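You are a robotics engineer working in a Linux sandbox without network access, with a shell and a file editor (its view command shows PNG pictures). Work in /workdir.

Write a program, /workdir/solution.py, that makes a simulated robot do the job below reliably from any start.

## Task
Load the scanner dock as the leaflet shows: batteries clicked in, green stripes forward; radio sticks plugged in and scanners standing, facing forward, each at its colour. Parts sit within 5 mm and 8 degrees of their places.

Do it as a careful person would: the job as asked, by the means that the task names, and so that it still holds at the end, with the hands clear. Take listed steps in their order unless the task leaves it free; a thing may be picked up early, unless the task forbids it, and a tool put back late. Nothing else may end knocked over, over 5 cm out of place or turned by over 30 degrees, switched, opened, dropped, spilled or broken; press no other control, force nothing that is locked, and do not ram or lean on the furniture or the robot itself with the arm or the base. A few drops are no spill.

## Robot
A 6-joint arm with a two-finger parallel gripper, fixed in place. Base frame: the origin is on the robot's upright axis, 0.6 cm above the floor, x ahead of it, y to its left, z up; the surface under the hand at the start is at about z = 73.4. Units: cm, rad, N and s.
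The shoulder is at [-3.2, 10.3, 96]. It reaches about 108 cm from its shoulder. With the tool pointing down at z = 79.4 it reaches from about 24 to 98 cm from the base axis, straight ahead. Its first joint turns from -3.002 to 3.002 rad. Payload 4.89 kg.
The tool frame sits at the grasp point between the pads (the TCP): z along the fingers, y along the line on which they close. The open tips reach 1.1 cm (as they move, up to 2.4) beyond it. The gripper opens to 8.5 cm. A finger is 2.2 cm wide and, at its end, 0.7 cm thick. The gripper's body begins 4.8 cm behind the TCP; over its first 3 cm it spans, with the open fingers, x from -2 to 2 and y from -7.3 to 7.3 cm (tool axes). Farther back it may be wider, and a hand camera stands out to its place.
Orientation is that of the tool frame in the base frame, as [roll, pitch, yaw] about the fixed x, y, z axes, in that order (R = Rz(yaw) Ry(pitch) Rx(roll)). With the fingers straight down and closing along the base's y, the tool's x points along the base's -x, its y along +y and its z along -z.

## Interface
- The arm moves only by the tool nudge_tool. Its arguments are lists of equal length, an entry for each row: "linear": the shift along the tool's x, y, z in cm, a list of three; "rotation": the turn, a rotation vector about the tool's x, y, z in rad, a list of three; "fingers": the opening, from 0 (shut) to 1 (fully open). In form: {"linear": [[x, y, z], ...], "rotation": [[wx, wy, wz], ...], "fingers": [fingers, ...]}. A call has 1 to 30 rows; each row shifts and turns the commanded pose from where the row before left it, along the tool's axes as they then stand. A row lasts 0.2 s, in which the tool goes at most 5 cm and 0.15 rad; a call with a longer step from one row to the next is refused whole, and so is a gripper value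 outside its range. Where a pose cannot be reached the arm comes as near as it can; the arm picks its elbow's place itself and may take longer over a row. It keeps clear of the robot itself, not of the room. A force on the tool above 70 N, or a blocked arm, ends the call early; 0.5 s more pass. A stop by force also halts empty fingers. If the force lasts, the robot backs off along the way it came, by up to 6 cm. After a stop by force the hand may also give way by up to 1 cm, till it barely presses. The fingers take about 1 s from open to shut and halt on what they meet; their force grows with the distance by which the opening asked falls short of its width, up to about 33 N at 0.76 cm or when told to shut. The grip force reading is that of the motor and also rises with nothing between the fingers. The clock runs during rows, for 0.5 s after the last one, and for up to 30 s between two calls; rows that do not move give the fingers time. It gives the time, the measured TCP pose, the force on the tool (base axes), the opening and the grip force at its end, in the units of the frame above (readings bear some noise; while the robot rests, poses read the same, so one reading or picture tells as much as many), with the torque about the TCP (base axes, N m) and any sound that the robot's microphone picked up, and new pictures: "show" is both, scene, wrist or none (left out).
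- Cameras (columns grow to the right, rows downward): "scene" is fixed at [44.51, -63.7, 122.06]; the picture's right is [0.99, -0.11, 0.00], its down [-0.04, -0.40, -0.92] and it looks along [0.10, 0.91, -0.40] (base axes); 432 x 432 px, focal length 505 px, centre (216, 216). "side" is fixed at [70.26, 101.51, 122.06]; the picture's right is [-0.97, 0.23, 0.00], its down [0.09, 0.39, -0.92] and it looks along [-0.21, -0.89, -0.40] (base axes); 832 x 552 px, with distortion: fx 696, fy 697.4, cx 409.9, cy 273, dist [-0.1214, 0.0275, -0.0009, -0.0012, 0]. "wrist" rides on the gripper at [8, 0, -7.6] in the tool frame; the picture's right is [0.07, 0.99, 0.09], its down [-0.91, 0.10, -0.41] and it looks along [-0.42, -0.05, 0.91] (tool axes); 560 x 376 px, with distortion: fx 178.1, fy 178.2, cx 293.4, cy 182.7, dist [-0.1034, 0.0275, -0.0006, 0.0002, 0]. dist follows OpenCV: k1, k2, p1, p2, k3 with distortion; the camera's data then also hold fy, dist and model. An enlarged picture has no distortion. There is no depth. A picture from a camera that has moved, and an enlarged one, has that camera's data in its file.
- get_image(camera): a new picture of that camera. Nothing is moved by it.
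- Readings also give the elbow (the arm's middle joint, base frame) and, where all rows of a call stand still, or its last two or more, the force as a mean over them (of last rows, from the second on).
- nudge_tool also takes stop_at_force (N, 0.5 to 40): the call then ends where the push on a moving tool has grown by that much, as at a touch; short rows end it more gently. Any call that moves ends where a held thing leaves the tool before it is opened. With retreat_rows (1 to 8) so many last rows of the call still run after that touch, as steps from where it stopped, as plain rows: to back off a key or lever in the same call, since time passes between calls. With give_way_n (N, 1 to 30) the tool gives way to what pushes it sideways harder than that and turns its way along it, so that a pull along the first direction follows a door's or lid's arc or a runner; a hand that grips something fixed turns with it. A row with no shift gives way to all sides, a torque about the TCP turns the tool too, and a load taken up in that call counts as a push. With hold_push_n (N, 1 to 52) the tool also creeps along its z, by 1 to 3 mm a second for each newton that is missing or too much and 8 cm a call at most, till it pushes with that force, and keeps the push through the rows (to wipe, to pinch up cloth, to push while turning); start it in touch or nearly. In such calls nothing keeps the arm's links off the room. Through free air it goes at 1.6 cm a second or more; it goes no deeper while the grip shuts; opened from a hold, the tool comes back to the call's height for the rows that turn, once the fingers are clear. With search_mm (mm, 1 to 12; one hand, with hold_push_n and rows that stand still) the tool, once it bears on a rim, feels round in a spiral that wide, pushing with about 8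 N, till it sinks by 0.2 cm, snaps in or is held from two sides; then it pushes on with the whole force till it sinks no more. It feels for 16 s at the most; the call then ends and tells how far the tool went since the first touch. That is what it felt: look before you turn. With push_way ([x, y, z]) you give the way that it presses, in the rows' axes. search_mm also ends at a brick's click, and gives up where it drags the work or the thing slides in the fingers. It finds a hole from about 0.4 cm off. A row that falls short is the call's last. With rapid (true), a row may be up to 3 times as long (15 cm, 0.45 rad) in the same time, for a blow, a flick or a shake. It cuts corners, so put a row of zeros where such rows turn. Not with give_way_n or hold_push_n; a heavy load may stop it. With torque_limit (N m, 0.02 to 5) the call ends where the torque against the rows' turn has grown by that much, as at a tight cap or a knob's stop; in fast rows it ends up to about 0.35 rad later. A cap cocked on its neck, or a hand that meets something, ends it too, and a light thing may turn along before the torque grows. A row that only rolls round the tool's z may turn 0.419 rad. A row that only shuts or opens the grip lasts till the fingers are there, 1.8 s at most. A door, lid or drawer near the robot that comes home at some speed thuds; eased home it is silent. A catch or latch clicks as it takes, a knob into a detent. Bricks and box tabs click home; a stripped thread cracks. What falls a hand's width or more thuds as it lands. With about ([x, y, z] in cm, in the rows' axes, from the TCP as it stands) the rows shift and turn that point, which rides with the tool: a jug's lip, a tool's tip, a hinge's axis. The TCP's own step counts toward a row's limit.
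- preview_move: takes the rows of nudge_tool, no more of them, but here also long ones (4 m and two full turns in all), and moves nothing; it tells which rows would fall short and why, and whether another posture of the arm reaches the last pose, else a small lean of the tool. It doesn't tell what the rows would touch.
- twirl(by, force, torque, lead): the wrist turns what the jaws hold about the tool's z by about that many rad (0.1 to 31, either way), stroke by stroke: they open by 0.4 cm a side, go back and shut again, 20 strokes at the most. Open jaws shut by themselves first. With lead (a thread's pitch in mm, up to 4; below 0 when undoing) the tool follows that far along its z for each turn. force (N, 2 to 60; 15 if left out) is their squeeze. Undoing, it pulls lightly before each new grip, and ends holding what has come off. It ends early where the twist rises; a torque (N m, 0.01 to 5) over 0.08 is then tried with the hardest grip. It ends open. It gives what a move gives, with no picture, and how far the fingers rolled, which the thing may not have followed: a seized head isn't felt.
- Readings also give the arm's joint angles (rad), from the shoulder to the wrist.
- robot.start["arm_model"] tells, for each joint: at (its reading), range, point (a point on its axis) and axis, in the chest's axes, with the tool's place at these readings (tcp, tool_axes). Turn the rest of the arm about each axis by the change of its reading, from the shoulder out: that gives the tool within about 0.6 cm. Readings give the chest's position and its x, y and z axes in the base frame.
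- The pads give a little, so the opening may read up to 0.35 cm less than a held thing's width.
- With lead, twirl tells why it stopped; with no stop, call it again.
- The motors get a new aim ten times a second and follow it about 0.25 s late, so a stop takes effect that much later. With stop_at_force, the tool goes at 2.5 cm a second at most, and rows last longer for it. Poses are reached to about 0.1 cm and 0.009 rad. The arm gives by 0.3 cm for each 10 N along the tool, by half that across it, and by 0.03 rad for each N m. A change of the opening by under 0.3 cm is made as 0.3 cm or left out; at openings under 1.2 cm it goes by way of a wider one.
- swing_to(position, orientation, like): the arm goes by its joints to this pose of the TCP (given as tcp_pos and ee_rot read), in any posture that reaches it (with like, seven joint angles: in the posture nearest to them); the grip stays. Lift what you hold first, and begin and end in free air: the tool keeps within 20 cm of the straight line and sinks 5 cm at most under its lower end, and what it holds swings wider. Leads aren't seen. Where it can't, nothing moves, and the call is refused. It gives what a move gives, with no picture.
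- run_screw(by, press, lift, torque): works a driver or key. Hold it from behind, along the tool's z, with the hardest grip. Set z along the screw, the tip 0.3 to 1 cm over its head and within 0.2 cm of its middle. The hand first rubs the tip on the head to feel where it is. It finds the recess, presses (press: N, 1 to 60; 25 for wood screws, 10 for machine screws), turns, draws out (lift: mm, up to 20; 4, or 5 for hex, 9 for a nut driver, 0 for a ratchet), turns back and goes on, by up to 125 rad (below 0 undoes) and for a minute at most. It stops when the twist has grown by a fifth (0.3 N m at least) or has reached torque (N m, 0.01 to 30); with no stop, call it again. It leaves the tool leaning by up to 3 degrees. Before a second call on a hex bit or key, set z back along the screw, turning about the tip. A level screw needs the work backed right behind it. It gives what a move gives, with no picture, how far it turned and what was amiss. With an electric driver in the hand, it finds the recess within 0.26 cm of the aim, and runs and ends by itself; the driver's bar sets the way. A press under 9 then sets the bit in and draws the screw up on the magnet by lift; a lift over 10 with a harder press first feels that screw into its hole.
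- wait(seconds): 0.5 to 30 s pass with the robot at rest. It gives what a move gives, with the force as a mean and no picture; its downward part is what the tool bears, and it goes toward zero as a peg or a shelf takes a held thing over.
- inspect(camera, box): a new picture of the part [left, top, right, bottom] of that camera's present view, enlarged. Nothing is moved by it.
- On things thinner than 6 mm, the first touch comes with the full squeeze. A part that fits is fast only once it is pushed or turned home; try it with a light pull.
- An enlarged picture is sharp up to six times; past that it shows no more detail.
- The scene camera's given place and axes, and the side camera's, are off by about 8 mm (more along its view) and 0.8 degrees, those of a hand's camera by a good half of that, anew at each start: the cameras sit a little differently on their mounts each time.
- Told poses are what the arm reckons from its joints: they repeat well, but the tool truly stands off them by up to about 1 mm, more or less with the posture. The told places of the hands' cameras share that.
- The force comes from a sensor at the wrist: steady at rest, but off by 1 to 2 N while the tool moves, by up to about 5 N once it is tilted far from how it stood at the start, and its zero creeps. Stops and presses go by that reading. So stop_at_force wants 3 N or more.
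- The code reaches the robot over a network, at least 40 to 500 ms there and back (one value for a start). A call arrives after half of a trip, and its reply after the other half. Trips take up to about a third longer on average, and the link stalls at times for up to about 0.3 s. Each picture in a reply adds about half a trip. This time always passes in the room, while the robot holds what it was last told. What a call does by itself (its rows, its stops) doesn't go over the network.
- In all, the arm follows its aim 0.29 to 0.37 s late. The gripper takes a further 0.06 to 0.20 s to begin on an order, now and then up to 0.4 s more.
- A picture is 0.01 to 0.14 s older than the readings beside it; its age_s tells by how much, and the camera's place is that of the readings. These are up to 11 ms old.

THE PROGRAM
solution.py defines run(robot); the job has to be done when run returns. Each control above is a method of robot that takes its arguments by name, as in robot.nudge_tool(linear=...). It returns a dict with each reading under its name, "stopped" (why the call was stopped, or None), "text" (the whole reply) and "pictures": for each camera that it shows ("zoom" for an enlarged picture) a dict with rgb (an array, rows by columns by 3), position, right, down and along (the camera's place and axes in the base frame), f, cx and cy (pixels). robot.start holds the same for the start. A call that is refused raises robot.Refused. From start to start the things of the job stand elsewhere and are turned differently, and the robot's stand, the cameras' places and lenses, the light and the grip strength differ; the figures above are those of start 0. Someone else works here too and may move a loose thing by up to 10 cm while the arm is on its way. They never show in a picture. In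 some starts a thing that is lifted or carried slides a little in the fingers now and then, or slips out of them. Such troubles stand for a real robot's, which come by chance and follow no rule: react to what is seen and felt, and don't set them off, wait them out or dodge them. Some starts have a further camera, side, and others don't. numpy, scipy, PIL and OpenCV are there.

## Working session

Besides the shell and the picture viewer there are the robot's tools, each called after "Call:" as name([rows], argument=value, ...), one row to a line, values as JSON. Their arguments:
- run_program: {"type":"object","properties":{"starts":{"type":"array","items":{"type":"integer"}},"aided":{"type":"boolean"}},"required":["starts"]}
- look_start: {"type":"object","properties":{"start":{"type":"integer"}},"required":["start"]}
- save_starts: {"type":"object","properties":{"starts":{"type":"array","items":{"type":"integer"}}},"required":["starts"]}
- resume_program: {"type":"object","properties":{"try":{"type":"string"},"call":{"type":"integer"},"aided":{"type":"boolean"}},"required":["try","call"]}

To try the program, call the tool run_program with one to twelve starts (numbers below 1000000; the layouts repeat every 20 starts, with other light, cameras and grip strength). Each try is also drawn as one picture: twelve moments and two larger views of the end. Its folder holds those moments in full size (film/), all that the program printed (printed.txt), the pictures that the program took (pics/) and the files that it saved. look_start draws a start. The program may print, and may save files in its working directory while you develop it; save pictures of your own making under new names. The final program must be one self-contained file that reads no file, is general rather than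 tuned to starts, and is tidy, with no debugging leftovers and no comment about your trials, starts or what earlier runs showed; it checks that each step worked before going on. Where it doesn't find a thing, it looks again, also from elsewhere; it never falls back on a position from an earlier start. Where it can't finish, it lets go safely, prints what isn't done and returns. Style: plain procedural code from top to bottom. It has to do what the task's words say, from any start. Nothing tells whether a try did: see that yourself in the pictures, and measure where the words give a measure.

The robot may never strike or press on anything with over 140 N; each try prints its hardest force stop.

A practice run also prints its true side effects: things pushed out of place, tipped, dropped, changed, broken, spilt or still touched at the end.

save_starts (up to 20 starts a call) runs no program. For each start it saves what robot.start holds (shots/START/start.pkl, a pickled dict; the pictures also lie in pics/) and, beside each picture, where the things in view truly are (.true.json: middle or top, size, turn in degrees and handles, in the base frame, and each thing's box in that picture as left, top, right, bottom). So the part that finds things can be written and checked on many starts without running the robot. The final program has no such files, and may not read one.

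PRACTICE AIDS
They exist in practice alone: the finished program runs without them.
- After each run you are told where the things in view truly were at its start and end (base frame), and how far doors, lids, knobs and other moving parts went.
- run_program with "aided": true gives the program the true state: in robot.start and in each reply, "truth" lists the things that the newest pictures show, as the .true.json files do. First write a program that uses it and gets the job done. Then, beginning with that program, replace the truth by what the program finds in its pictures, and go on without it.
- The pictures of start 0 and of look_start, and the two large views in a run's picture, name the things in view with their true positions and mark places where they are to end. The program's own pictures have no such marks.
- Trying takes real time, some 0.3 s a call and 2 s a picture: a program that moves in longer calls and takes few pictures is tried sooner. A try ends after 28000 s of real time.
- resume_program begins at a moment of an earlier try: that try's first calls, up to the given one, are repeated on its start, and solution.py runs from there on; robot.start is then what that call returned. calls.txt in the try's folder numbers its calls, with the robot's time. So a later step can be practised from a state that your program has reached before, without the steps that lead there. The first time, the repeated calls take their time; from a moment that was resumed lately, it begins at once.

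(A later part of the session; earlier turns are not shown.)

Call:
run_program(starts=[121,122,123,124,125,126,127,128,129,130], aided=true)

```text
start 121: the program ran to its end; ended at 444 s after 271 calls; force stops 0; side effects: none; picture: runs/036_start121/film.png
truly, at the start (base frame, cm): scanner dock middle [59.7, -32.8, 76.5], turned 143.0 degrees; yellow stocktake scanner middle [85.7, -13.1, 81.7], turned -126.0 degrees; blue stocktake scanner middle [80.0, -20.8, 81.7], turned -126.0 degrees; scanner battery middle [46.2, -54.9, 77.1], turned 20.0 degrees; scanner battery middle [41.2, -56.7, 77.1], turned -160.0 degrees; scanner battery middle [36.1, -58.5, 77.1], turned 20.0 degrees; yellow radio stick middle [35.8, -52.2, 76.2], turned 22.0 degrees; blue radio stick middle [42.4, -49.9, 76.2], turned 20.0 degrees; battery holder middle [40.1, -53.9, 74.5], turned -160.0 degrees; scanner dock leaflet middle [80.4, -53.5, 86.4], turned -145.0 degrees
truly, at the end (base frame, cm): scanner dock middle [59.7, -32.8, 76.5], turned 143.0 degrees; yellow stocktake scanner middle [69.5, -40.3, 84.3], turned 143.0 degrees; blue stocktake scanner middle [49.7, -25.6, 84.3], turned 143.0 degrees; scanner battery middle [53.5, -32.1, 79.7], turned 143.0 degrees; scanner battery middle [57.8, -35.3, 79.7], turned 144.0 degrees; scanner battery middle [62.2, -38.6, 79.7], turned 143.0 degrees; yellow radio stick middle [66.3, -33.1, 77.9], turned 53.0 degrees; blue radio stick middle [57.5, -26.6, 77.9], turned -127.0 degrees; battery holder middle [40.1, -53.9, 74.5], turned -160.0 degrees; scanner dock leaflet middle [80.4, -53.5, 86.4], turned -145.0 degrees; scanner holder middle [84.5, -18.2, 74.9], turned -126.0 degrees
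All parts are seated in the dock.

start 122: the program ran to its end; ended at 436 s after 272 calls; force stops 0; side effects: none; picture: runs/036_start122/film.png
truly, at the start (base frame, cm): scanner dock middle [71.4, -26.6, 78.0], turned -124.0 degrees; yellow stocktake scanner middle [88.4, 0.3, 83.3], turned -119.0 degrees; blue stocktake scanner middle [83.7, -8.1, 83.3], turned -119.0 degrees; scanner battery middle [56.3, -45.8, 78.6], turned 64.0 degrees; scanner battery middle [53.9, -50.7, 78.6], turned -116.0 degrees; scanner battery middle [51.6, -55.6, 78.6], turned 64.0 degrees; yellow radio stick middle [50.1, -44.9, 77.8], turned -113.0 degrees; blue radio stick middle [47.0, -51.2, 77.8], turned -116.0 degrees; battery holder middle [51.2, -49.4, 76.0], turned -116.0 degrees
truly, at the end (base frame, cm): scanner dock middle [71.4, -26.6, 78.0], turned -124.0 degrees; yellow stocktake scanner middle [78.5, -16.4, 85.9], turned -124.0 degrees; blue stocktake scanner middle [64.7, -36.9, 85.9], turned -124.0 degrees; scanner battery middle [77.1, -23.9, 81.2], turned -124.0 degrees; scanner battery middle [71.1, -32.9, 81.2], turned -124.0 degrees; scanner battery middle [74.1, -28.4, 81.2], turned -124.0 degrees; yellow radio stick middle [71.5, -20.0, 79.5], turned -33.0 degrees; blue radio stick middle [65.4, -29.2, 79.5], turned -34.0 degrees; scanner dock leaflet middle [94.4, -37.6, 88.0], turned -131.0 degrees; battery holder middle [51.2, -49.4, 76.0], turned -116.0 degrees; scanner holder middle [87.9, -4.9, 76.4], turned -119.0 degrees
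All parts are seated in the dock.

start 123: the program ran to its end; ended at 498 s after 269 calls; force stops 0; side effects: none; picture: runs/036_start123/film.png
truly, at the start (base frame, cm): scanner dock middle [69.3, 12.9, 77.4], turned -78.0 degrees; yellow stocktake scanner middle [72.3, 38.6, 82.7], turned -97.0 degrees; blue stocktake scanner middle [73.5, 48.1, 82.7], turned -97.0 degrees; scanner battery middle [71.5, -12.1, 78.0], turned 101.0 degrees; scanner battery middle [72.2, -17.4, 78.0], turned -83.0 degrees; scanner battery middle [72.9, -22.8, 78.0], turned 97.0 degrees; yellow radio stick middle [66.7, -21.7, 77.2], turned 97.0 degrees; blue radio stick middle [65.8, -14.7, 77.2], turned 97.0 degrees
truly, at the end (base frame, cm): scanner dock middle [69.3, 12.9, 77.4], turned -78.0 degrees; yellow stocktake scanner middle [66.9, 25.1, 85.3], turned -78.0 degrees; blue stocktake scanner middle [72.1, 0.8, 85.3], turned -78.0 degrees; scanner battery middle [71.3, 18.9, 80.6], turned -78.0 degrees; scanner battery middle [73.6, 8.3, 80.6], turned -78.0 degrees; scanner battery middle [72.4, 13.6, 80.7], turned -78.0 degrees; yellow radio stick middle [64.6, 17.5, 78.9], turned -168.0 degrees; blue radio stick middle [67.0, 6.8, 78.9], turned -167.0 degrees; scanner dock leaflet middle [93.1, 1.9, 87.4], turned -89.0 degrees; battery holder middle [69.2, -17.8, 75.4], turned -82.0 degrees
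All parts are seated in the dock.

start 124: the program ran to its end; ended at 527 s after 305 calls; force stops 0; side effects: none; picture: runs/036_start124/film.png
truly, at the start (base frame, cm): scanner dock middle [70.2, -30.0, 77.1], turned -140.0 degrees; yellow stocktake scanner middle [89.4, -11.2, 82.4], turned -92.0 degrees; blue stocktake scanner middle [89.8, -1.6, 82.4], turned -92.0 degrees; scanner battery middle [54.0, -51.3, 77.7], turned 42.0 degrees; scanner battery middle [50.1, -54.9, 77.7], turned -138.0 degrees; scanner battery middle [46.1, -58.5, 77.7], turned 42.0 degrees; yellow radio stick middle [48.6, -48.1, 76.9], turned 44.0 degrees; blue radio stick middle [43.4, -52.8, 76.9], turned 43.0 degrees; battery holder middle [48.0, -52.7, 75.1], turned -138.0 degrees; scanner dock leaflet middle [84.8, -48.8, 87.1], turned -134.0 degrees
truly, at the end (base frame, cm): scanner dock middle [70.2, -30.0, 77.1], turned -140.0 degrees; yellow stocktake scanner middle [79.8, -22.1, 85.0], turned -140.0 degrees; blue stocktake scanner middle [60.9, -38.3, 85.0], turned -140.0 degrees; scanner battery middle [76.4, -28.9, 80.3], turned -139.0 degrees; scanner battery middle [68.2, -35.9, 80.3], turned -140.0 degrees; scanner battery middle [72.3, -32.4, 80.3], turned -140.0 degrees; yellow radio stick middle [72.1, -23.7, 78.6], turned 130.0 degrees; blue radio stick middle [63.7, -30.8, 78.6], turned 131.0 degrees; scanner dock leaflet middle [84.8, -48.8, 87.1], turned -134.0 degrees; battery holder middle [48.0, -52.7, 75.1], turned -138.0 degrees
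All parts are seated in the dock.

start 125: the program ran to its end; ended at 512 s after 313 calls; force stops 0; side effects: none; picture: runs/036_start125/film.png
truly, at the start (base frame, cm): scanner dock middle [60.1, 35.7, 77.7], turned -97.0 degrees; yellow stocktake scanner middle [60.1, 68.8, 83.0], turned -89.0 degrees; blue stocktake scanner middle [60.3, 59.2, 83.0], turned -89.0 degrees; scanner battery middle [64.4, 13.3, 78.3], turned 95.0 degrees; scanner battery middle [64.9, 7.9, 78.3], turned -82.0 degrees; scanner battery middle [65.4, 2.5, 78.3], turned 95.0 degrees; yellow radio stick middle [59.2, 3.8, 77.5], turned 100.0 degrees; blue radio stick middle [58.6, 10.8, 77.5], turned 95.0 degrees; battery holder middle [61.9, 7.6, 75.7], turned -85.0 degrees
truly, at the end (base frame, cm): scanner dock middle [60.1, 35.7, 77.7], turned -97.0 degrees; yellow stocktake scanner middle [61.8, 48.0, 85.6], turned -97.0 degrees; blue stocktake scanner middle [58.7, 23.5, 85.6], turned -97.0 degrees; scanner battery middle [62.5, 30.0, 80.9], turned -97.0 degrees; scanner battery middle [63.9, 40.7, 80.9], turned -97.0 degrees; scanner battery middle [63.2, 35.3, 80.9], turned -97.0 degrees; yellow radio stick middle [57.2, 41.7, 79.2], turned 173.0 degrees; blue radio stick middle [55.8, 30.7, 79.2], turned 173.0 degrees; battery holder middle [61.9, 7.6, 75.7], turned -85.0 degrees; scanner dock leaflet middle [83.3, 43.2, 87.7], turned -88.0 degrees; scanner holder middle [62.2, 64.0, 76.1], turned -89.0 degrees
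battery 2: it slipped out of the fingers
All parts are seated in the dock.

start 126: the program ran to its end; ended at 579 s after 314 calls; force stops 0; side effects: none; picture: runs/036_start126/film.png
truly, at the start (base frame, cm): scanner dock middle [65.0, -35.5, 78.2], turned 34.0 degrees; yellow stocktake scanner middle [84.2, -21.2, 83.5], turned -114.0 degrees; blue stocktake scanner middle [88.1, -12.4, 83.5], turned -114.0 degrees; scanner battery middle [47.5, -57.8, 78.8], turned 49.0 degrees; scanner battery middle [44.0, -61.8, 78.8], turned -131.0 degrees; scanner battery middle [40.4, -65.9, 78.8], turned 49.0 degrees; yellow radio stick middle [37.2, -60.5, 78.0], turned 49.0 degrees; blue radio stick middle [41.8, -55.2, 78.0], turned 49.0 degrees; scanner holder middle [88.0, -17.7, 76.6], turned -114.0 degrees
truly, at the end (base frame, cm): scanner dock middle [65.0, -35.5, 78.2], turned 34.0 degrees; yellow stocktake scanner middle [54.6, -42.4, 86.1], turned 34.0 degrees; blue stocktake scanner middle [75.1, -28.4, 86.1], turned 34.0 degrees; scanner battery middle [58.7, -36.0, 81.4], turned 34.0 degrees; scanner battery middle [67.6, -29.9, 81.4], turned 34.0 degrees; scanner battery middle [63.2, -32.9, 81.4], turned 34.0 degrees; yellow radio stick middle [62.5, -41.6, 79.7], turned 124.0 degrees; blue radio stick middle [71.6, -35.4, 79.7], turned 124.0 degrees; scanner dock leaflet middle [83.2, -53.9, 88.2], turned -135.0 degrees; scanner holder middle [88.0, -17.7, 76.6], turned -114.0 degrees; battery holder middle [41.7, -59.8, 76.2], turned -131.0 degrees
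All parts are seated in the dock.

start 127: the program ran to its end; ended at 504 s after 300 calls; force stops 0; side effects: none; picture: runs/036_start127/film.png
truly, at the start (base frame, cm): scanner dock middle [59.3, -35.8, 77.4], turned -141.0 degrees; yellow stocktake scanner middle [90.3, -13.8, 82.6], turned -157.0 degrees; blue stocktake scanner middle [81.4, -17.5, 82.6], turned -157.0 degrees; scanner battery middle [41.1, -54.7, 78.0], turned -144.0 degrees; scanner battery middle [36.9, -58.0, 78.0], turned -143.0 degrees; scanner battery middle [32.7, -61.4, 78.0], turned 39.0 degrees; yellow radio stick middle [35.9, -51.2, 77.1], turned -141.0 degrees; blue radio stick middle [30.4, -55.5, 77.1], turned -141.0 degrees; battery holder middle [35.0, -55.7, 75.4], turned -141.0 degrees; scanner dock leaflet middle [70.8, -57.2, 87.3], turned -140.0 degrees
truly, at the end (base frame, cm): scanner dock middle [59.3, -35.8, 77.4], turned -141.0 degrees; yellow stocktake scanner middle [69.0, -28.1, 85.2], turned -141.0 degrees; blue stocktake scanner middle [49.8, -43.7, 85.2], turned -141.0 degrees; scanner battery middle [57.2, -41.7, 80.6], turned -141.0 degrees; scanner battery middle [61.3, -38.2, 80.6], turned -141.0 degrees; scanner battery middle [65.5, -34.8, 80.6], turned -141.0 degrees; yellow radio stick middle [61.3, -29.5, 78.8], turned -51.0 degrees; blue radio stick middle [52.8, -36.5, 78.8], turned -51.0 degrees; scanner dock leaflet middle [70.8, -57.2, 87.3], turned -140.0 degrees; battery holder middle [35.0, -55.7, 75.4], turned -141.0 degrees
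All parts are seated in the dock.

start 128: the program ran to its end; ended at 508 s after 275 calls; force stops 0; side effects: none; picture: runs/036_start128/film.png
truly, at the start (base frame, cm): scanner dock middle [72.7, -33.3, 77.9], turned -126.0 degrees; yellow stocktake scanner middle [93.1, -1.9, 83.1], turned -129.0 degrees; blue stocktake scanner middle [87.1, -9.4, 83.1], turned -129.0 degrees; scanner battery middle [58.7, -54.3, 78.5], turned 37.0 degrees; scanner battery middle [54.4, -57.5, 78.5], turned -143.0 degrees; scanner battery middle [50.1, -60.7, 78.5], turned 36.0 degrees; yellow radio stick middle [53.6, -50.6, 77.6], turned 32.0 degrees; blue radio stick middle [48.0, -54.8, 77.6], turned -147.0 degrees; scanner holder middle [91.7, -7.0, 76.3], turned -129.0 degrees
truly, at the end (base frame, cm): scanner dock middle [72.7, -33.3, 77.9], turned -126.0 degrees; yellow stocktake scanner middle [80.1, -23.4, 85.8], turned -127.0 degrees; blue stocktake scanner middle [65.5, -43.4, 85.7], turned -126.0 degrees; scanner battery middle [75.3, -35.2, 81.1], turned -127.0 degrees; scanner battery middle [72.1, -39.6, 81.1], turned -127.0 degrees; scanner battery middle [78.5, -30.9, 81.2], turned -127.0 degrees; yellow radio stick middle [73.1, -26.8, 79.4], turned 144.0 degrees; blue radio stick middle [66.6, -35.6, 79.4], turned -37.0 degrees; scanner dock leaflet middle [88.8, -50.4, 87.9], turned -131.0 degrees; battery holder middle [52.7, -55.2, 75.9], turned -143.0 degrees
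All parts are seated in the dock.

start 129: the program ran to its end; ended at 465 s after 288 calls; force stops 0; side effects: none; picture: runs/036_start129/film.png
truly, at the start (base frame, cm): scanner dock middle [76.1, -34.5, 77.4], turned -125.0 degrees; yellow stocktake scanner middle [100.5, -6.7, 82.7], turned -145.0 degrees; blue stocktake scanner middle [92.6, -12.3, 82.7], turned -145.0 degrees; scanner battery middle [59.6, -52.9, 78.0], turned 56.0 degrees; scanner battery middle [56.6, -57.4, 78.0], turned -124.0 degrees; scanner battery middle [53.5, -61.8, 78.0], turned 56.0 degrees; yellow radio stick middle [49.6, -56.9, 77.2], turned 59.0 degrees; blue radio stick middle [53.6, -51.1, 77.2], turned -121.0 degrees; duster middle [14.9, -76.0, 76.1], its own corners [[12.4, -76.8, 74.4], [17.8, -87.6, 74.4], [24.1, -64.0, 74.6], [2.6, -66.4, 74.6]], 37% lying open; battery holder middle [54.1, -55.7, 75.4], turned -124.0 degrees
truly, at the end (base frame, cm): scanner dock middle [76.1, -34.5, 77.4], turned -125.0 degrees; yellow stocktake scanner middle [83.3, -24.4, 85.3], turned -125.0 degrees; blue stocktake scanner middle [69.1, -44.8, 85.3], turned -125.0 degrees; scanner battery middle [81.8, -31.9, 80.6], turned -125.0 degrees; scanner battery middle [75.6, -40.8, 80.6], turned -125.0 degrees; scanner battery middle [78.7, -36.4, 80.6], turned -125.0 degrees; yellow radio stick middle [76.3, -28.0, 78.9], turned 145.0 degrees; blue radio stick middle [70.0, -37.0, 78.9], turned -35.0 degrees; scanner dock leaflet middle [95.1, -50.0, 87.4], turned -141.0 degrees; battery holder middle [54.1, -55.7, 75.4], turned -124.0 degrees
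All parts are seated in the dock.

start 130: the program ran to its end; ended at 617 s after 316 calls; force stops 0; side effects: none; picture: runs/036_start130/film.png
truly, at the start (base frame, cm): scanner dock middle [62.5, 35.3, 76.6], turned -107.0 degrees; yellow stocktake scanner middle [63.2, 74.3, 81.8], turned -95.0 degrees; blue stocktake scanner middle [62.5, 64.7, 81.8], turned -95.0 degrees; scanner battery middle [61.4, 10.8, 77.2], turned 100.0 degrees; scanner battery middle [62.3, 5.5, 77.2], turned -80.0 degrees; scanner battery middle [63.3, 0.2, 77.2], turned -82.0 degrees; yellow radio stick middle [55.8, 7.8, 76.3], turned -76.0 degrees; blue radio stick middle [57.0, 1.0, 76.3], turned 105.0 degrees; battery holder middle [59.4, 4.9, 74.6], turned -80.0 degrees
truly, at the end (base frame, cm): scanner dock middle [62.5, 35.3, 76.6], turned -107.0 degrees; yellow stocktake scanner middle [66.2, 47.2, 84.4], turned -107.0 degrees; blue stocktake scanner middle [59.1, 23.3, 84.4], turned -107.0 degrees; scanner battery middle [67.2, 39.6, 79.8], turned -107.0 degrees; scanner battery middle [65.6, 34.4, 79.8], turned -107.0 degrees; scanner battery middle [64.0, 29.2, 79.8], turned -107.0 degrees; yellow radio stick middle [60.7, 41.6, 78.0], turned -17.0 degrees; blue radio stick middle [57.5, 31.1, 78.0], turned 163.0 degrees; scanner dock leaflet middle [86.9, 28.9, 86.5], turned -85.0 degrees; battery holder middle [59.2, 4.9, 74.6], turned -80.0 degrees
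All parts are seated in the dock.
```

```bash
cd /workdir && ls && wc -l core.py && cmp core.py core_036.py && python summ.py 036 | tail -60
```

```text
aided1.py
c15.pkl
cal.pkl
chk.py
chk10.py
chk11.py
chk12.py
chk13.py
chk14.py
chk15.py
chk16.py
chk2.py
chk3.py
chk4.py
chk5.py
chk5_new.txt
chk6.py
chk7.py
chk7_new.txt
chk7_old.txt
chk8.py
chk9.py
colstat.py
colstat2.py
core.py
core_026.py
core_031.py
core_033a.py
core_034.py
core_035.py
core_036.py
core_v1.py
dev.py
dockpar.pkl
drop.py
e1.py
e10.py
e11.py
e12.py
e13.py
e14.py
e15.py
e16.py
e17.py
e18.py
e19.py
e2.py
e3.py
e4.py
e5.py
e6.py
e7.py
e8.py
e9.py
ed.py
explib.py
fallset.pkl
fallset.py
fitdock.py
fithandle.py
fitheld.py
fitrest.py
fl.py
fs2.pkl
fs2.py
fs3.pkl
geo.py
gripeval.py
gripset.pkl
gripset.py
mkdrop.sh
mont.py
moved.py
ortho.py
pics
prof.py
prof7.py
runs
shots
solution.py
start0
summ.py
v.png
v1.png
vw.py
vw13.py
1383 core.py
== runs/036_start121
   yellow stick |(-0.03,0.05)T0.74 9:0.61 18:0.43 27:-0.09*
   blue stick |(-0.05,0.06)T0.75 9:0.68 18:0.48 27:-0.05*
 443.7 PRINT All parts are seated in the dock.
== runs/036_start122
   yellow stick |(-0.03,-0.01)T0.82 9:0.67 18:0.46 27:-0.02*
   blue stick |(-0.04,0.)T0.68 9:0.55 18:0.01*
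 435.5 PRINT All parts are seated in the dock.
== runs/036_start123
   blue stick |(-0.02,-0.02)T0.82 9:0.73 18:0.47 27:0.06*
   yellow stick |(0.03,-0.)T0.76 9:0.62 18:0.38 27:-0.04*
 496.8 PRINT All parts are seated in the dock.
== runs/036_start124
   yellow stick |(-0.12,-0.02)T0.97 9:0.96 18:0.96 |(0.19,-0.01)T0.95 9:0.95 18:0.95 |(-0.22,-0.02)T0.94 9:0.94 18:0.94 |(-0.02,-0.)T0.82 9:0.78 18:0.53 27:0.05*
   blue stick |(-0.05,-0.)T0.86 9:0.81 18:0.74 27:0.47 36:0.03*
 526.3 PRINT All parts are seated in the dock.
== runs/036_start125
 124.6 PRINT battery 2: it slipped out of the fingers
 128.9 fallen [56.03, 35.78, 75.97] 0.57 pic24 sup[0.95, '..', 0.95] ['0.57 [59.96 41.2  81.15] yaw 82.8 tilt 3.3 ERR [-0.04  0.    0.25] yaw -179.2 truetilt 0', '0.51 [6
   yellow stick |(-0.09,-0.)T1.00 9:0.99 18:0.98 |(0.1,0.01)T0.88 9:0.88 18:0.46 27:0.06*
   blue stick |(-0.03,0.02)T0.80 9:0.76 18:0.53 27:0.11*
 512.2 PRINT All parts are seated in the dock.
== runs/036_start126
   blue stick |(-0.06,0.01)T0.71 9:0.60 18:0.37 27:-0.11*
   yellow stick |(-0.,0.01)T0.84 9:0.73 18:0.51 27:0.02*
   yellow scanner |(0.,-0.)T3.42 6:3.42 12:3.40 |(0.3,0.03)T3.36 6:3.35 12:3.35 |(-0.28,0.)T3.41 6:3.42 12:3.41 |(0.03,0.02)T2.84 6:2.58 |(0.04,0.01)T0.08
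 578.6 PRINT All parts are seated in the dock.
== runs/036_start127
   yellow stick |(-0.02,-0.03)T0.88 9:0.80 18:0.57 27:0.09*
   blue stick |(-0.09,-0.02)T0.94 9:0.91 18:0.90 |(0.19,0.05)T0.80 9:0.80 18:0.80 |(-0.17,0.05)T0.82 9:0.82 18:0.82 |(-0.06,-0.03)T0.87 9:0.71 18:0.51 27:0.02*
 504.0 PRINT All parts are seated in the dock.
== runs/036_start128
   blue stick |(-0.07,0.03)T0.79 9:0.75 18:0.49 27:-0.01*
   yellow stick |(0.02,0.03)T0.81 9:0.63 18:0.14*
   blue scanner |(-0.08,0.07)T2.62 6:1.55 |(-0.04,0.03)T-0.03
 507.0 PRINT All parts are seated in the dock.
== runs/036_start129
 191.9 examine battery 2 True True pic32 sup[0.93, 0.95] [ 75.53 -40.73  80.82] yaw -124.9 tilt 0.5 ERR [-0.07  0.07  0.22] yaw 0.1 truetilt 0 seat 0.23 0.008
 246.3 examine battery 3 True True pic40 sup[0.93, 0.91] [ 78.64 -36.3   80.8 ] yaw -124.8 tilt 0.5 ERR [-0.06  0.1   0.2 ] yaw 0.2 truetilt 0 seat 0.20 0.008
   blue stick |(-0.04,-0.05)T0.95 9:0.95 18:0.95 |(0.1,-0.05)T0.77 9:0.65 18:0.09*
   yellow stick |(-0.03,-0.02)T0.89 9:0.89 18:0.47 27:0.05*
 465.0 PRINT All parts are seated in the dock.
== runs/036_start130
   yellow stick |(-0.05,-0.02)T0.70 9:0.66 18:0.46 27:-0.01*
   blue stick |(0.03,0.)T0.99 9:0.77 18:0.58 27:0.08*
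   blue scanner |(-0.02,0.02)T2.63 6:1.78 |(-0.04,0.04)T-0.04
 599.4 examine yellow scanner True True pic81 sup[0.69, '..', 0.71] [66.39 47.31 84.43] yaw -106.9 tilt 1.5 ERR [0.19 0.11 0.03] yaw 0.1 truetilt 0 seat 0.36 0.027
 616.6 PRINT All parts are seated in the dock.
```

```bash
cd /workdir && sed -n 1,480p core.py
```

```text
"""Load the scanner dock: three batteries, then two radio sticks, then two scanners.

Things are found by fitting their outlines to pictures from the wrist camera. Poses are 4 x 4
matrices, lengths are in cm. A thing's frame lies in the middle of its foot, and its front is -y.
"""
from itertools import islice, product

import cv2
import numpy as np
from numpy.linalg import inv, norm
from scipy.optimize import least_squares
from scipy.spatial.transform import Rotation

X, Y, Z = np.eye(3)
DARK, YELLOW, BLUE, GREEN, LIGHT, ANY = range(6)
COLOUR_NAMES = {YELLOW: "yellow", BLUE: "blue"}
ROUGH_TABLE_HEIGHT = 74.0
FULL_OPENING = 8.5
PLATE_BRIGHTNESS = 0.88
FIXTURE_SIZES = {"dock": (32, 13.2, 3.2), "tray": (18, 12, 2.6), "holder": (18, 12, 3.4)}
POCKET_FLOOR = 0.6
PLUG_LENGTH = 0.9
POCKETS = {"battery": ("tray", [(-5.4, 3), (0, 3), (5.4, 3)]),
           "stick": ("tray", [(-3.5, -3), (3.5, -3)]),
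           "scanner": ("holder", [(-4.8, 0), (4.8, 0)])}
GRIP_POINTS = {"battery": (0, 0, 4.7), "stick": (0, 0, 3.5), "scanner": (0, -1.5, 13.2)}
# For each way to hold a part: its cost, the point between the pads, the axis on which they close, the width.
HOLDS = {"battery": [(0, (0, 0, 4.7), Y, 2.0), (4, (0, 0, 4.7), X, 3.6), (8, (0, 0, 3.3), Z, 6.6)],
         "stick": [(0, (0, 0, 3.5), Y, 1.1), (4, (0, 0, 3.5), X, 2.0), (8, (0, 0, 2.45), Z, 4.9)],
         "scanner": [(0, (0, -1.5, 12.7), X, 5.4), (8, (0, -0.1, 6.3), (0, 0.993, 0.118), 3.3),
                     (12, (0, 0, 2.0), Y, 4.8)]}
DOCK_FRONT = [(x, -3.2, 3.2) for x in (0, -11, 11)]
SLOPES = (0, 20, -20, 40, -40, 60, -60, 90, -90)
DOUBT = 40
SEARCH_STEPS = {"battery": 0.2, "stick": 0.14, "scanner": 0.4}
# For each round of feeling for a hole: the steps along and across the pads, tried either way, and the trial force.
SEARCH_ROUNDS = [(1, 0, 18), (2, 0, 27), (0, 1, 36), (0, 2, 44), (3, 0, 27), (1, 1, 27), (1, -1, 27)]


# ---------------------------------------------------------------- poses

def shift(offset):
    pose = np.eye(4)
    pose[:3, 3] = offset
    return pose


def turn(rotation_vector):
    pose = np.eye(4)
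    pose[:3, :3] = Rotation.from_rotvec(rotation_vector).as_matrix()
    return pose


def turn_about(point, rotation_vector):
    return shift(point) @ turn(rotation_vector) @ shift(-np.asarray(point))


def apply(pose, points):
    return np.asarray(points) @ pose[:3, :3].T + pose[:3, 3]


def rotation_of(pose):
    return Rotation.from_matrix(pose[:3, :3]).as_rotvec()


def heading(vector):
    return np.arctan2(vector[1], vector[0])


def unit(vectors):
    return vectors / (norm(vectors, axis=-1, keepdims=True) + 1e-12)


def swing_between(start, end):
    """The shortest rotation that takes one unit vector to another."""
    return unit(np.cross(start, end)) * np.arccos(np.clip(np.dot(start, end), -1, 1))


def grid(xs, ys, zs):
    return np.stack(np.meshgrid(xs, ys, zs), axis=-1).reshape(-1, 3)


def area_round(centre, radius, step):
    ticks = np.arange(-radius, radius + step / 2, step)
    return centre + grid(ticks, ticks, [0])


def hand_down(yaw, pitch=0.0):
    """The tool pointing down with its camera towards yaw; a negative pitch lowers the camera."""
    return turn(yaw * Z) @ turn(np.pi * X) @ turn(pitch * Y)


# ---------------------------------------------------------------- models of the things

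def stations(half_length):
    count = int(np.clip(3 + 5 * half_length, 3, 12))
    return half_length * np.linspace(-0.85, 0.85, count)


def solid(centre, size, colour, radius=0.0):
    """A box with rounded edges. An edge sample holds point, direction, two normals, radius, colour."""
    centre, half, axes = np.array(centre, float), np.array(size) / 2, np.eye(3)
    core, edges = half - radius, []
    for axis, sign_a, sign_b in product(range(3), (-1, 1), (-1, 1)):
        a, b = sign_a * axes[axis - 2], sign_b * axes[axis - 1]
        for along in stations(core[axis]):
            edges.append([*(centre + (a + b) * core + along * axes[axis]), *axes[axis], *a, *b, radius, colour])
    return {"centre": centre, "half": half, "radius": radius, "colour": colour, "edges": np.array(edges)}


def post(centre, size, radius, slant):
    """A dark round post that slants forward within a box of that size."""
    across, back, up = turn(slant * X)[:3, :3].T
    edges = [[*(centre + along * up), *up, *(a * across), *(b * back), radius, DARK]
             for a, b, along in product((-1, 1), (-1, 1), stations(size[2] / 2))]
    return dict(solid(centre, size, DARK, radius), edges=np.array(edges))


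def mark(centre, size, colour, normal):
    """Edge samples of a flat rectangle on a face."""
    half, axes, edges = np.array(size) / 2, np.eye(3), []
    first, second = np.flatnonzero(half)
    for (axis, other), sign in product([(first, second), (second, first)], (-1, 1)):
        outward = sign * axes[other]
        for along in stations(half[axis]):
            edges.append([*(centre + outward * half + along * axes[axis]), *axes[axis], *normal, *outward, 0, colour])
    return np.array(edges)


def shapes_of(kind, colour):
    """The solids and marks of a kind of thing; the first solid is its main body."""
    if kind == "battery":
        return [solid((0, 0, 3.3), (3.6, 2, 6.6), DARK, 0.23)], [mark((0, -1.01, 5.26), (3, 0, 1.75), GREEN, -Y)]
    if kind == "stick":
        return ([solid((0, 0, 2.9), (2, 1.1, 4), colour, 0.25), solid((0, 0, 0.45), (1.2, 0.45, 0.9), ANY, 0.1)],
                [mark((0, 0.565 * side, 4.03), (1.6, 0, 0.74), ANY, side * Y) for side in (-1, 1)])
    if kind == "scanner":
        return ([solid((0, -1.93, 13.5), (5.4, 9, 4.6), colour, 1.5), solid((0, -6, 13.5), (5.6, 1.4, 4.8), DARK, 0.6),
                 solid((0, 0, 1.8), (4, 4.8, 3.6), DARK, 0.6), post((0, -0.2, 7.4), (3.4, 3.8, 7.6), 1.62, 0.125)],
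                [mark((0, -6.72, 13.5), (4, 0, 2.4), ANY, -Y), mark((0, 0.17, 15.86), (1.6, 0.6, 0), ANY, Z)])
    size = FIXTURE_SIZES[kind]
    if kind != "dock":
        return [solid((0, 0, size[2] / 2), size, DARK)], []
    solids, marks = [dict(solid((0, 0, size[2] / 2), size, LIGHT, 0.6), edges=np.zeros((0, 14)))], []
    for side, tint in ((-1, YELLOW), (1, BLUE)):
        solids.append(solid((12.4 * side, 2.2, 4.9), (5.35, 6.15, 3.4), tint))
        marks.append(mark((5.5 * side, -3.6, 3.23), (4, 3.2, 0), tint, Z))
        marks.append(mark((5.5 * side, -3.6, 3.23), (2.6, 2, 0), LIGHT, Z))
    for x in (-5.4, 0, 5.4):
        solids.append(solid((x, 3.2, 4.5), (4.6, 3.02, 2.6), DARK))
        marks.append(mark((x, 1.67, 4.39), (2.4, 0, 0.87), GREEN, -Y))
    return solids, marks


def new_thing(name, kind, colour=DARK, pose=np.eye(4), stands_in=None):
    solids, marks = shapes_of(kind, colour)
    boxes = np.array([[s["centre"] - s["half"], s["centre"] + s["half"]] for s in solids])
    insets = np.array([[[inset], [-inset]] for inset in (0.02 + 0.45 * s["radius"] for s in solids)])
    return {"name": name, "kind": kind, "colour": colour, "pose": pose, "stands_in": stands_in,
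            "solids": solids, "marks": marks, "boxes": boxes, "opaque": boxes + insets,
            "clicked": False, "lost": False}


def hand_boxes(opening):
    """Opposite corners, in the tool frame, of boxes around fingers, links, body, camera and wrist."""
    tip, inner = finger_reach(opening), opening / 2
    finger = [[(-1.1, inner, tip - 3.8), (1.1, inner + 0.75, tip)],
              [(-0.8, inner + 0.7, tip - 4.0), (0.8, inner + 1.5, tip - 0.5)],
              [(-2, inner, tip - 5.5), (2, inner + 2.6, tip - 3.5)],
              [(-2, inner, -9), (2, min(inner + 4.2, 7.3), tip - 5.5)]]
    body = [[(-2, -4, -7.8), (2, 4, -4.8)], [(-6.2, -3.9, -19), (3.9, 3.9, -7.6)],
            [(6.3, -2, -11.5), (11, 2, -7.7)], [(-6, -6, -30), (6, 6, -19)]]
    return np.concatenate([finger, np.multiply(finger, (1, -1, 1)), body])


def finger_reach(opening):
    return np.interp(opening, (0, 2, 5.4, 7, FULL_OPENING), (2.4, 2.35, 2.0, 1.6, 1.1))


def box_points(boxes, count=2):
    """A grid of points through each of the boxes."""
    shares = grid(*[np.linspace(0, 1, count)] * 3)
    return (boxes[:, :1] + shares * (boxes[:, 1:] - boxes[:, :1])).reshape(-1, 3)


def middle(thing):
    return apply(thing["pose"], thing["solids"][0]["centre"])


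def resting(part, attitude, spot):
    """The pose in which a part with that attitude rests on the spot."""
    corners = apply(attitude, box_points(part["boxes"]))
    return shift(spot - np.append(corners[:, :2].mean(axis=0), corners[:, 2].min())) @ attitude


def lying(face, slope=0.0):
    """The attitude of a part on one of its four sides, its top end raised by the slope."""
    return turn((np.pi / 2 - slope) * X) @ turn(face * np.pi / 2 * Z)


def contents(job, fixture):
    return [thing for thing in job["things"].values() if thing["stands_in"] == fixture["name"]]


def others(job, part):
    return [thing for thing in job["things"].values() if not part or thing["name"] != part["name"]]


def inside(things, points, margin):
    """Which of the points lie within the margin of one of the things."""
    found = np.zeros(len(points), bool)
    for thing in things:
        x, y, z = apply(inv(thing["pose"]), points).T
        for low, high in thing["boxes"] + [[-margin], [margin]]:
            found |= (low[0] < x) & (x < high[0]) & (low[1] < y) & (y < high[1]) & (low[2] < z) & (z < high[2])
    return found


def set_pose(job, thing, pose):
    """Note a thing's new pose; what stands in it goes along."""
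    change = pose @ inv(thing["pose"])
    for moved in [thing, *contents(job, thing)]:
        moved["pose"] = change @ moved["pose"]


# ---------------------------------------------------------------- moving the arm

def tool_pose(reading):
    pose = shift(reading["tcp_pos"])
    pose[:3, :3] = Rotation.from_euler("xyz", reading["ee_rot"]).as_matrix()
    return pose


def arm_dimensions(start):
    model = start["arm_model"]
    point, axis = np.array(model["point"]), np.array(model["axis"])
    return {"base": point[0] + start["chest position"],
            "offset": (point[5] - point[0]) @ axis[1],
            "span": sum(norm(np.cross(point[b] - point[a], axis[1])) for a, b in ((1, 3), (3, 4))),
            "wrist": abs((point[6] - point[5]) @ axis[5]),
            "hand": (model["tcp"] - point[5]) @ axis[6]}


def posture(job, pose):
    """For a tool pose: how far the arm could still stretch, the last joint's angle, the sideways lean."""
    arm, rot = job["arm"], pose[:3, :3]
    wrist = pose[:3, 3] - arm["hand"] * rot[:, 2] - arm["base"]
    swing = heading(wrist) - np.arcsin(min(arm["offset"] / norm(wrist[:2]), 1))
    across = turn(swing * Z)[:3, 1]
    link = unit(np.cross(rot[:, 2], across))
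    spare = arm["span"] - norm(np.cross(wrist - arm["wrist"] * link, across))
    return spare, np.arctan2(link @ rot[:, 1], -link @ rot[:, 0]), abs(rot[:, 2] @ across)


def cramped(job, pose):
    """Whether the arm would meet the robot's own body."""
    return posture(job, pose)[0] > 50 or norm(pose[:2, 3]) < 38


def reachable(job, pose):
    spare, roll, lean = posture(job, pose)
    return spare > 1.0 and abs(roll) < 2.96 and lean < 0.9 and not cramped(job, pose)


def within_reach(job, pose):
    """The pose, shifted towards the robot or away from it as far as the arm demands."""
    outward = unit(pose[:3, 3] * (1, 1, 0))
    for _ in range(60):
        if posture(job, pose)[0] > 1.0 and not cramped(job, pose):
            break
        pose = shift((0.5 if cramped(job, pose) else -0.5) * outward) @ pose
    return pose


def run_rows(job, poses, **options):
    """Take the tool through the poses, one row each, and keep track of what it holds.

    Rows count from the pose last commanded, the aim, about which the measured pose scatters a little.
    """
    steps = [inv(a) @ b for a, b in zip([job["aim"], *poses], poses)]
    reply = job["robot"].nudge_tool(linear=[step[:3, 3].round(6).tolist() for step in steps],
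                                    rotation=[rotation_of(step).round(6).tolist() for step in steps],
                                    fingers=[job["opening"] / FULL_OPENING] * len(steps), **options)
    job["tool"], job["width"] = tool_pose(reply), reply["width"]
    miss = (poses[-1] - job["tool"])[:3, 3]
    job["aim"] = job["tool"] if reply["stopped"] or norm(miss) > 0.15 else shift(0.6 * miss) @ job["tool"]
    part = job["held"]
    if part:
        part["pose"] = job["tool"] @ part["in_hand"]
        part["clicked"] |= any(sound in str(reply.get("heard")) for sound in ("snap", "click"))
        if reply["width"] < part["gripped_width"] - 0.4 or "left the tool" in (reply["stopped"] or ""):
            job["held"] = None
            raise RuntimeError("it slipped out of the fingers")
    return reply


def line(job, start, goal, pace):
    """Poses along a straight line, turning the way round that the last joint allows."""
    yaw, goal_yaw = heading(start[:3, 1]), heading(goal[:3, 1])
    lean = turn(-yaw * Z) @ turn(rotation_of(start))
    tipping = rotation_of(inv(lean) @ turn(-goal_yaw * Z) @ goal)
    spin = goal_yaw - yaw
    spin -= 2 * np.pi * np.round((spin + posture(job, goal)[1] - posture(job, start)[1]) / (2 * np.pi))
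    way = goal[:3, 3] - start[:3, 3]
    count = int(max(norm(way) / pace, (abs(spin) + norm(tipping)) / 0.13)) + 1
    return [shift(start[:3, 3] + share * way) @ turn((yaw + share * spin) * Z) @ lean @ turn(share * tipping)
            for share in np.arange(1, count + 1) / count]


def move(job, goal, pace=4.0, **options):
    """Go straight to the goal through free air."""
    for _ in range(6):
        poses = line(job, job["aim"], goal, pace)
        reply = run_rows(job, poses[:30], **options)
        if reply["stopped"]:
            raise RuntimeError("the arm was " + reply["stopped"])
        if len(poses) <= 30 and norm(job["tool"][:3, 3] - goal[:3, 3]) < 0.5:
            return
    raise RuntimeError("the arm did not reach its goal")


def descend(job, goal):
    """Come down to the goal, and stop at anything that has got in the way."""
    move(job, goal, pace=1.0, stop_at_force=12)


def feel_towards(job, goal, force, pace=0.5):
    """Go slowly to the goal; tell whether something was touched on the way."""
    pace = max(pace, norm((goal - job["tool"])[:3, 3]) / 29)
    return bool(run_rows(job, line(job, job["aim"], goal, pace), stop_at_force=force)["stopped"])


def set_fingers(job, opening):
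    job["opening"] = opening
    run_rows(job, [job["aim"]] * 2)


def hang(job, pose):
    """How far the hand and its load reach below the TCP."""
    points = box_points(hand_boxes(job["width"]))
    if job["held"]:
        points = np.vstack([points, apply(job["held"]["in_hand"], box_points(job["held"]["boxes"]))])
    return max(2.4, -(points @ pose[2, :3]).min())


def skyline(job, start, end):
    """The height of the tallest thing near the way between two points."""
    way, top = np.linspace(start[:2], end[:2], 20), job["table"]
    for thing in others(job, job["held"]):
        points = apply(thing["pose"], box_points(thing["boxes"], 3))
        near = norm(points[:, None, :2] - way, axis=2).min(axis=1) < 13
        top = points[near, 2].max(initial=top)
    return top


def overhang(job, pose):
    """How far the hand reaches into the space behind the row of things, where the leaflet leans."""
    if not job["leaflet"]:
        return 0.0
    foot, normal = job["leaflet"]
    return max(0.0, ((apply(pose, box_points(hand_boxes(4.0)[4:])) - foot) @ normal).max())


def collides(job, pose, openings, margin, part=None):
    """Whether the hand at this pose would come within the margin of the table or of any thing but the part."""
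    points = apply(pose, np.vstack([box_points(hand_boxes(opening), 5) for opening in openings]))
    return points[:, 2].min() < job["table"] + margin or inside(others(job, part), points, margin).any()


def travel(job, goal):
    """Rise above all that is in the way, cross over with the hand upright, and come down to the goal."""
    start = job["tool"]
    upright = [shift(pose[:3, 3]) @ hand_down(heading(pose[:3, 1]) + np.pi / 2) for pose in (start, goal)]
    stops = [start, goal] if norm(rotation_of(inv(start) @ goal)) < 0.3 else [start, *upright, goal]
    nearest = min(line(job, *upright, 4.0), key=lambda pose: norm(pose[:2, 3]))
    if cramped(job, nearest):
        stops = [start, upright[0], nearest, upright[1], goal]
    height = skyline(job, start[:3, 3], goal[:3, 3]) + 2.5 + max(hang(job, pose) for pose in stops)
    for pose in stops:
        stop = within_reach(job, shift(max(height - pose[2, 3], 0) * Z) @ pose)
        change = inv(job["tool"]) @ stop
        if norm(change[:3, 3]) > 0.5 or norm(rotation_of(change)) > 0.05:
            move(job, stop)
    if norm(job["tool"][:3, 3] - goal[:3, 3]) > 0.2:
        descend(job, goal)


# ---------------------------------------------------------------- pictures

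def camera_pose(picture):
    pose = shift(picture["position"])
    axes = np.column_stack([picture["right"], picture["down"], picture["along"]])
    pose[:3, :3] = Rotation.from_matrix(axes).as_matrix()
    return pose


def white_of(rgb):
    """The colour of the pale table, against which all other colours are judged."""
    pixels = rgb.reshape(-1, 3).astype(np.float32)
    level = pixels.min(axis=1)
    low, high = np.percentile(level, (70, 92))
    return np.median(pixels[(level >= low) & (level <= high)], axis=0)


def ramp(values, zero, one):
    return np.clip((values - zero) / (one - zero), 0, 1)


def colour_maps(image):
    """How well each pixel fits each of the colours, from 0 to 1."""
    red, green, blue = np.moveaxis(image, 2, 0)
    level = image.max(axis=2) + 0.05
    maps = np.ones((ANY + 1, *level.shape), np.float32)
    maps[YELLOW] = ramp((np.minimum(red, 1.2 * green) - blue) / level, 0.2, 0.35)
    maps[BLUE] = ramp((blue - np.maximum(red, green)) / level, 0.14, 0.25)
    maps[GREEN] = ramp((green - np.maximum(red, blue)) / level, 0.08, 0.18)
    maps[DARK] = ramp(level, 0.8, 0.6) * ramp(np.ptp(image, axis=2) / level, 0.36, 0.22) * (1 - maps[GREEN])
    maps[LIGHT] = 1 - maps[:LIGHT].max(axis=0)
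    return maps


def develop(job, picture):
    """Turn an enlarged wrist picture into a view that things can be fitted to."""
    image = cv2.GaussianBlur(picture["rgb"].astype(np.float32), (0, 0), 0.8) / job["white"]
    return {"image": image, "colours": colour_maps(cv2.GaussianBlur(image, (0, 0), 0.8)),
            "grain": np.median(norm(image[:, 2:] - image[:, :-2], axis=2)),
            "camera": camera_pose(picture), "f": picture["f"],
            "centre": np.array([picture["cx"], picture["cy"]]) - 0.5,
            "tool": job["tool"], "width": job["width"]}


def look(job, point, radius):
    """A view of what lies within about that radius of the point."""
    lens = job["lens"]
    seen = apply(inv(job["tool"] @ job["mount"]), point)
    ray = seen[:2] / seen[2]
    k1, k2 = lens.get("dist", (0, 0))[:2]
    pixel = ray * (1 + k1 * (ray @ ray) + k2 * (ray @ ray) ** 2) * lens["f"] + (lens["cx"], lens["cy"])
    size = np.array(lens["rgb"].shape[1::-1])
    half = size * np.clip(radius / seen[2] * lens["f"] / size[1], 0.09, 0.45)
    pixel = np.clip(pixel, half, size - half)
    box = np.concatenate([pixel - half, pixel + half]).round().astype(int).tolist()
    return develop(job, job["robot"].inspect(camera="wrist", box=box)["pictures"]["zoom"])


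def vantage(job, point, yaws, height, pitches=(0, -0.3, -0.6)):
    """A free tool pose at least that far above the point, from which the camera sees it past the fingers."""
    yaws = [*yaws, heading(job["arm"]["base"] - point)]
    for rise, pitch, yaw in product((height, height + 6, max(height, 24)), pitches, yaws):
        pose = shift(point) @ hand_down(yaw, pitch) @ shift((0.25 * rise - 6, 0, -rise))
        if reachable(job, pose) and overhang(job, pose) < 2 and not collides(job, pose, [job["opening"]], 2):
            break
    return within_reach(job, pose)


def look_from(job, pose, point, radius):
    travel(job, pose)
    return look(job, point, radius)


# ---------------------------------------------------------------- fitting models to views

def project(job, view, points):
    seen = apply(inv(view["camera"] @ job["mount_error"]), points)
    return seen[..., :2] / np.maximum(seen[..., 2:], 0.1) * view["f"] + view["centre"]


def read(image, pixels):
    index = np.clip(np.rint(pixels).astype(int), 0, np.array(image.shape[1::-1]) - 1)
    return image[index[..., 1], index[..., 0]]


def read_colour(view, pixels, colours):
    index = np.clip(np.rint(pixels).astype(int), 0, np.array(view["image"].shape[1::-1]) - 1)
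    return view["colours"][colours, index[..., 1], index[..., 0]]


def in_picture(view, pixels):
    return ((pixels > 3) & (pixels < np.array(view["image"].shape[1::-1]) - 4)).all(axis=-1)
```

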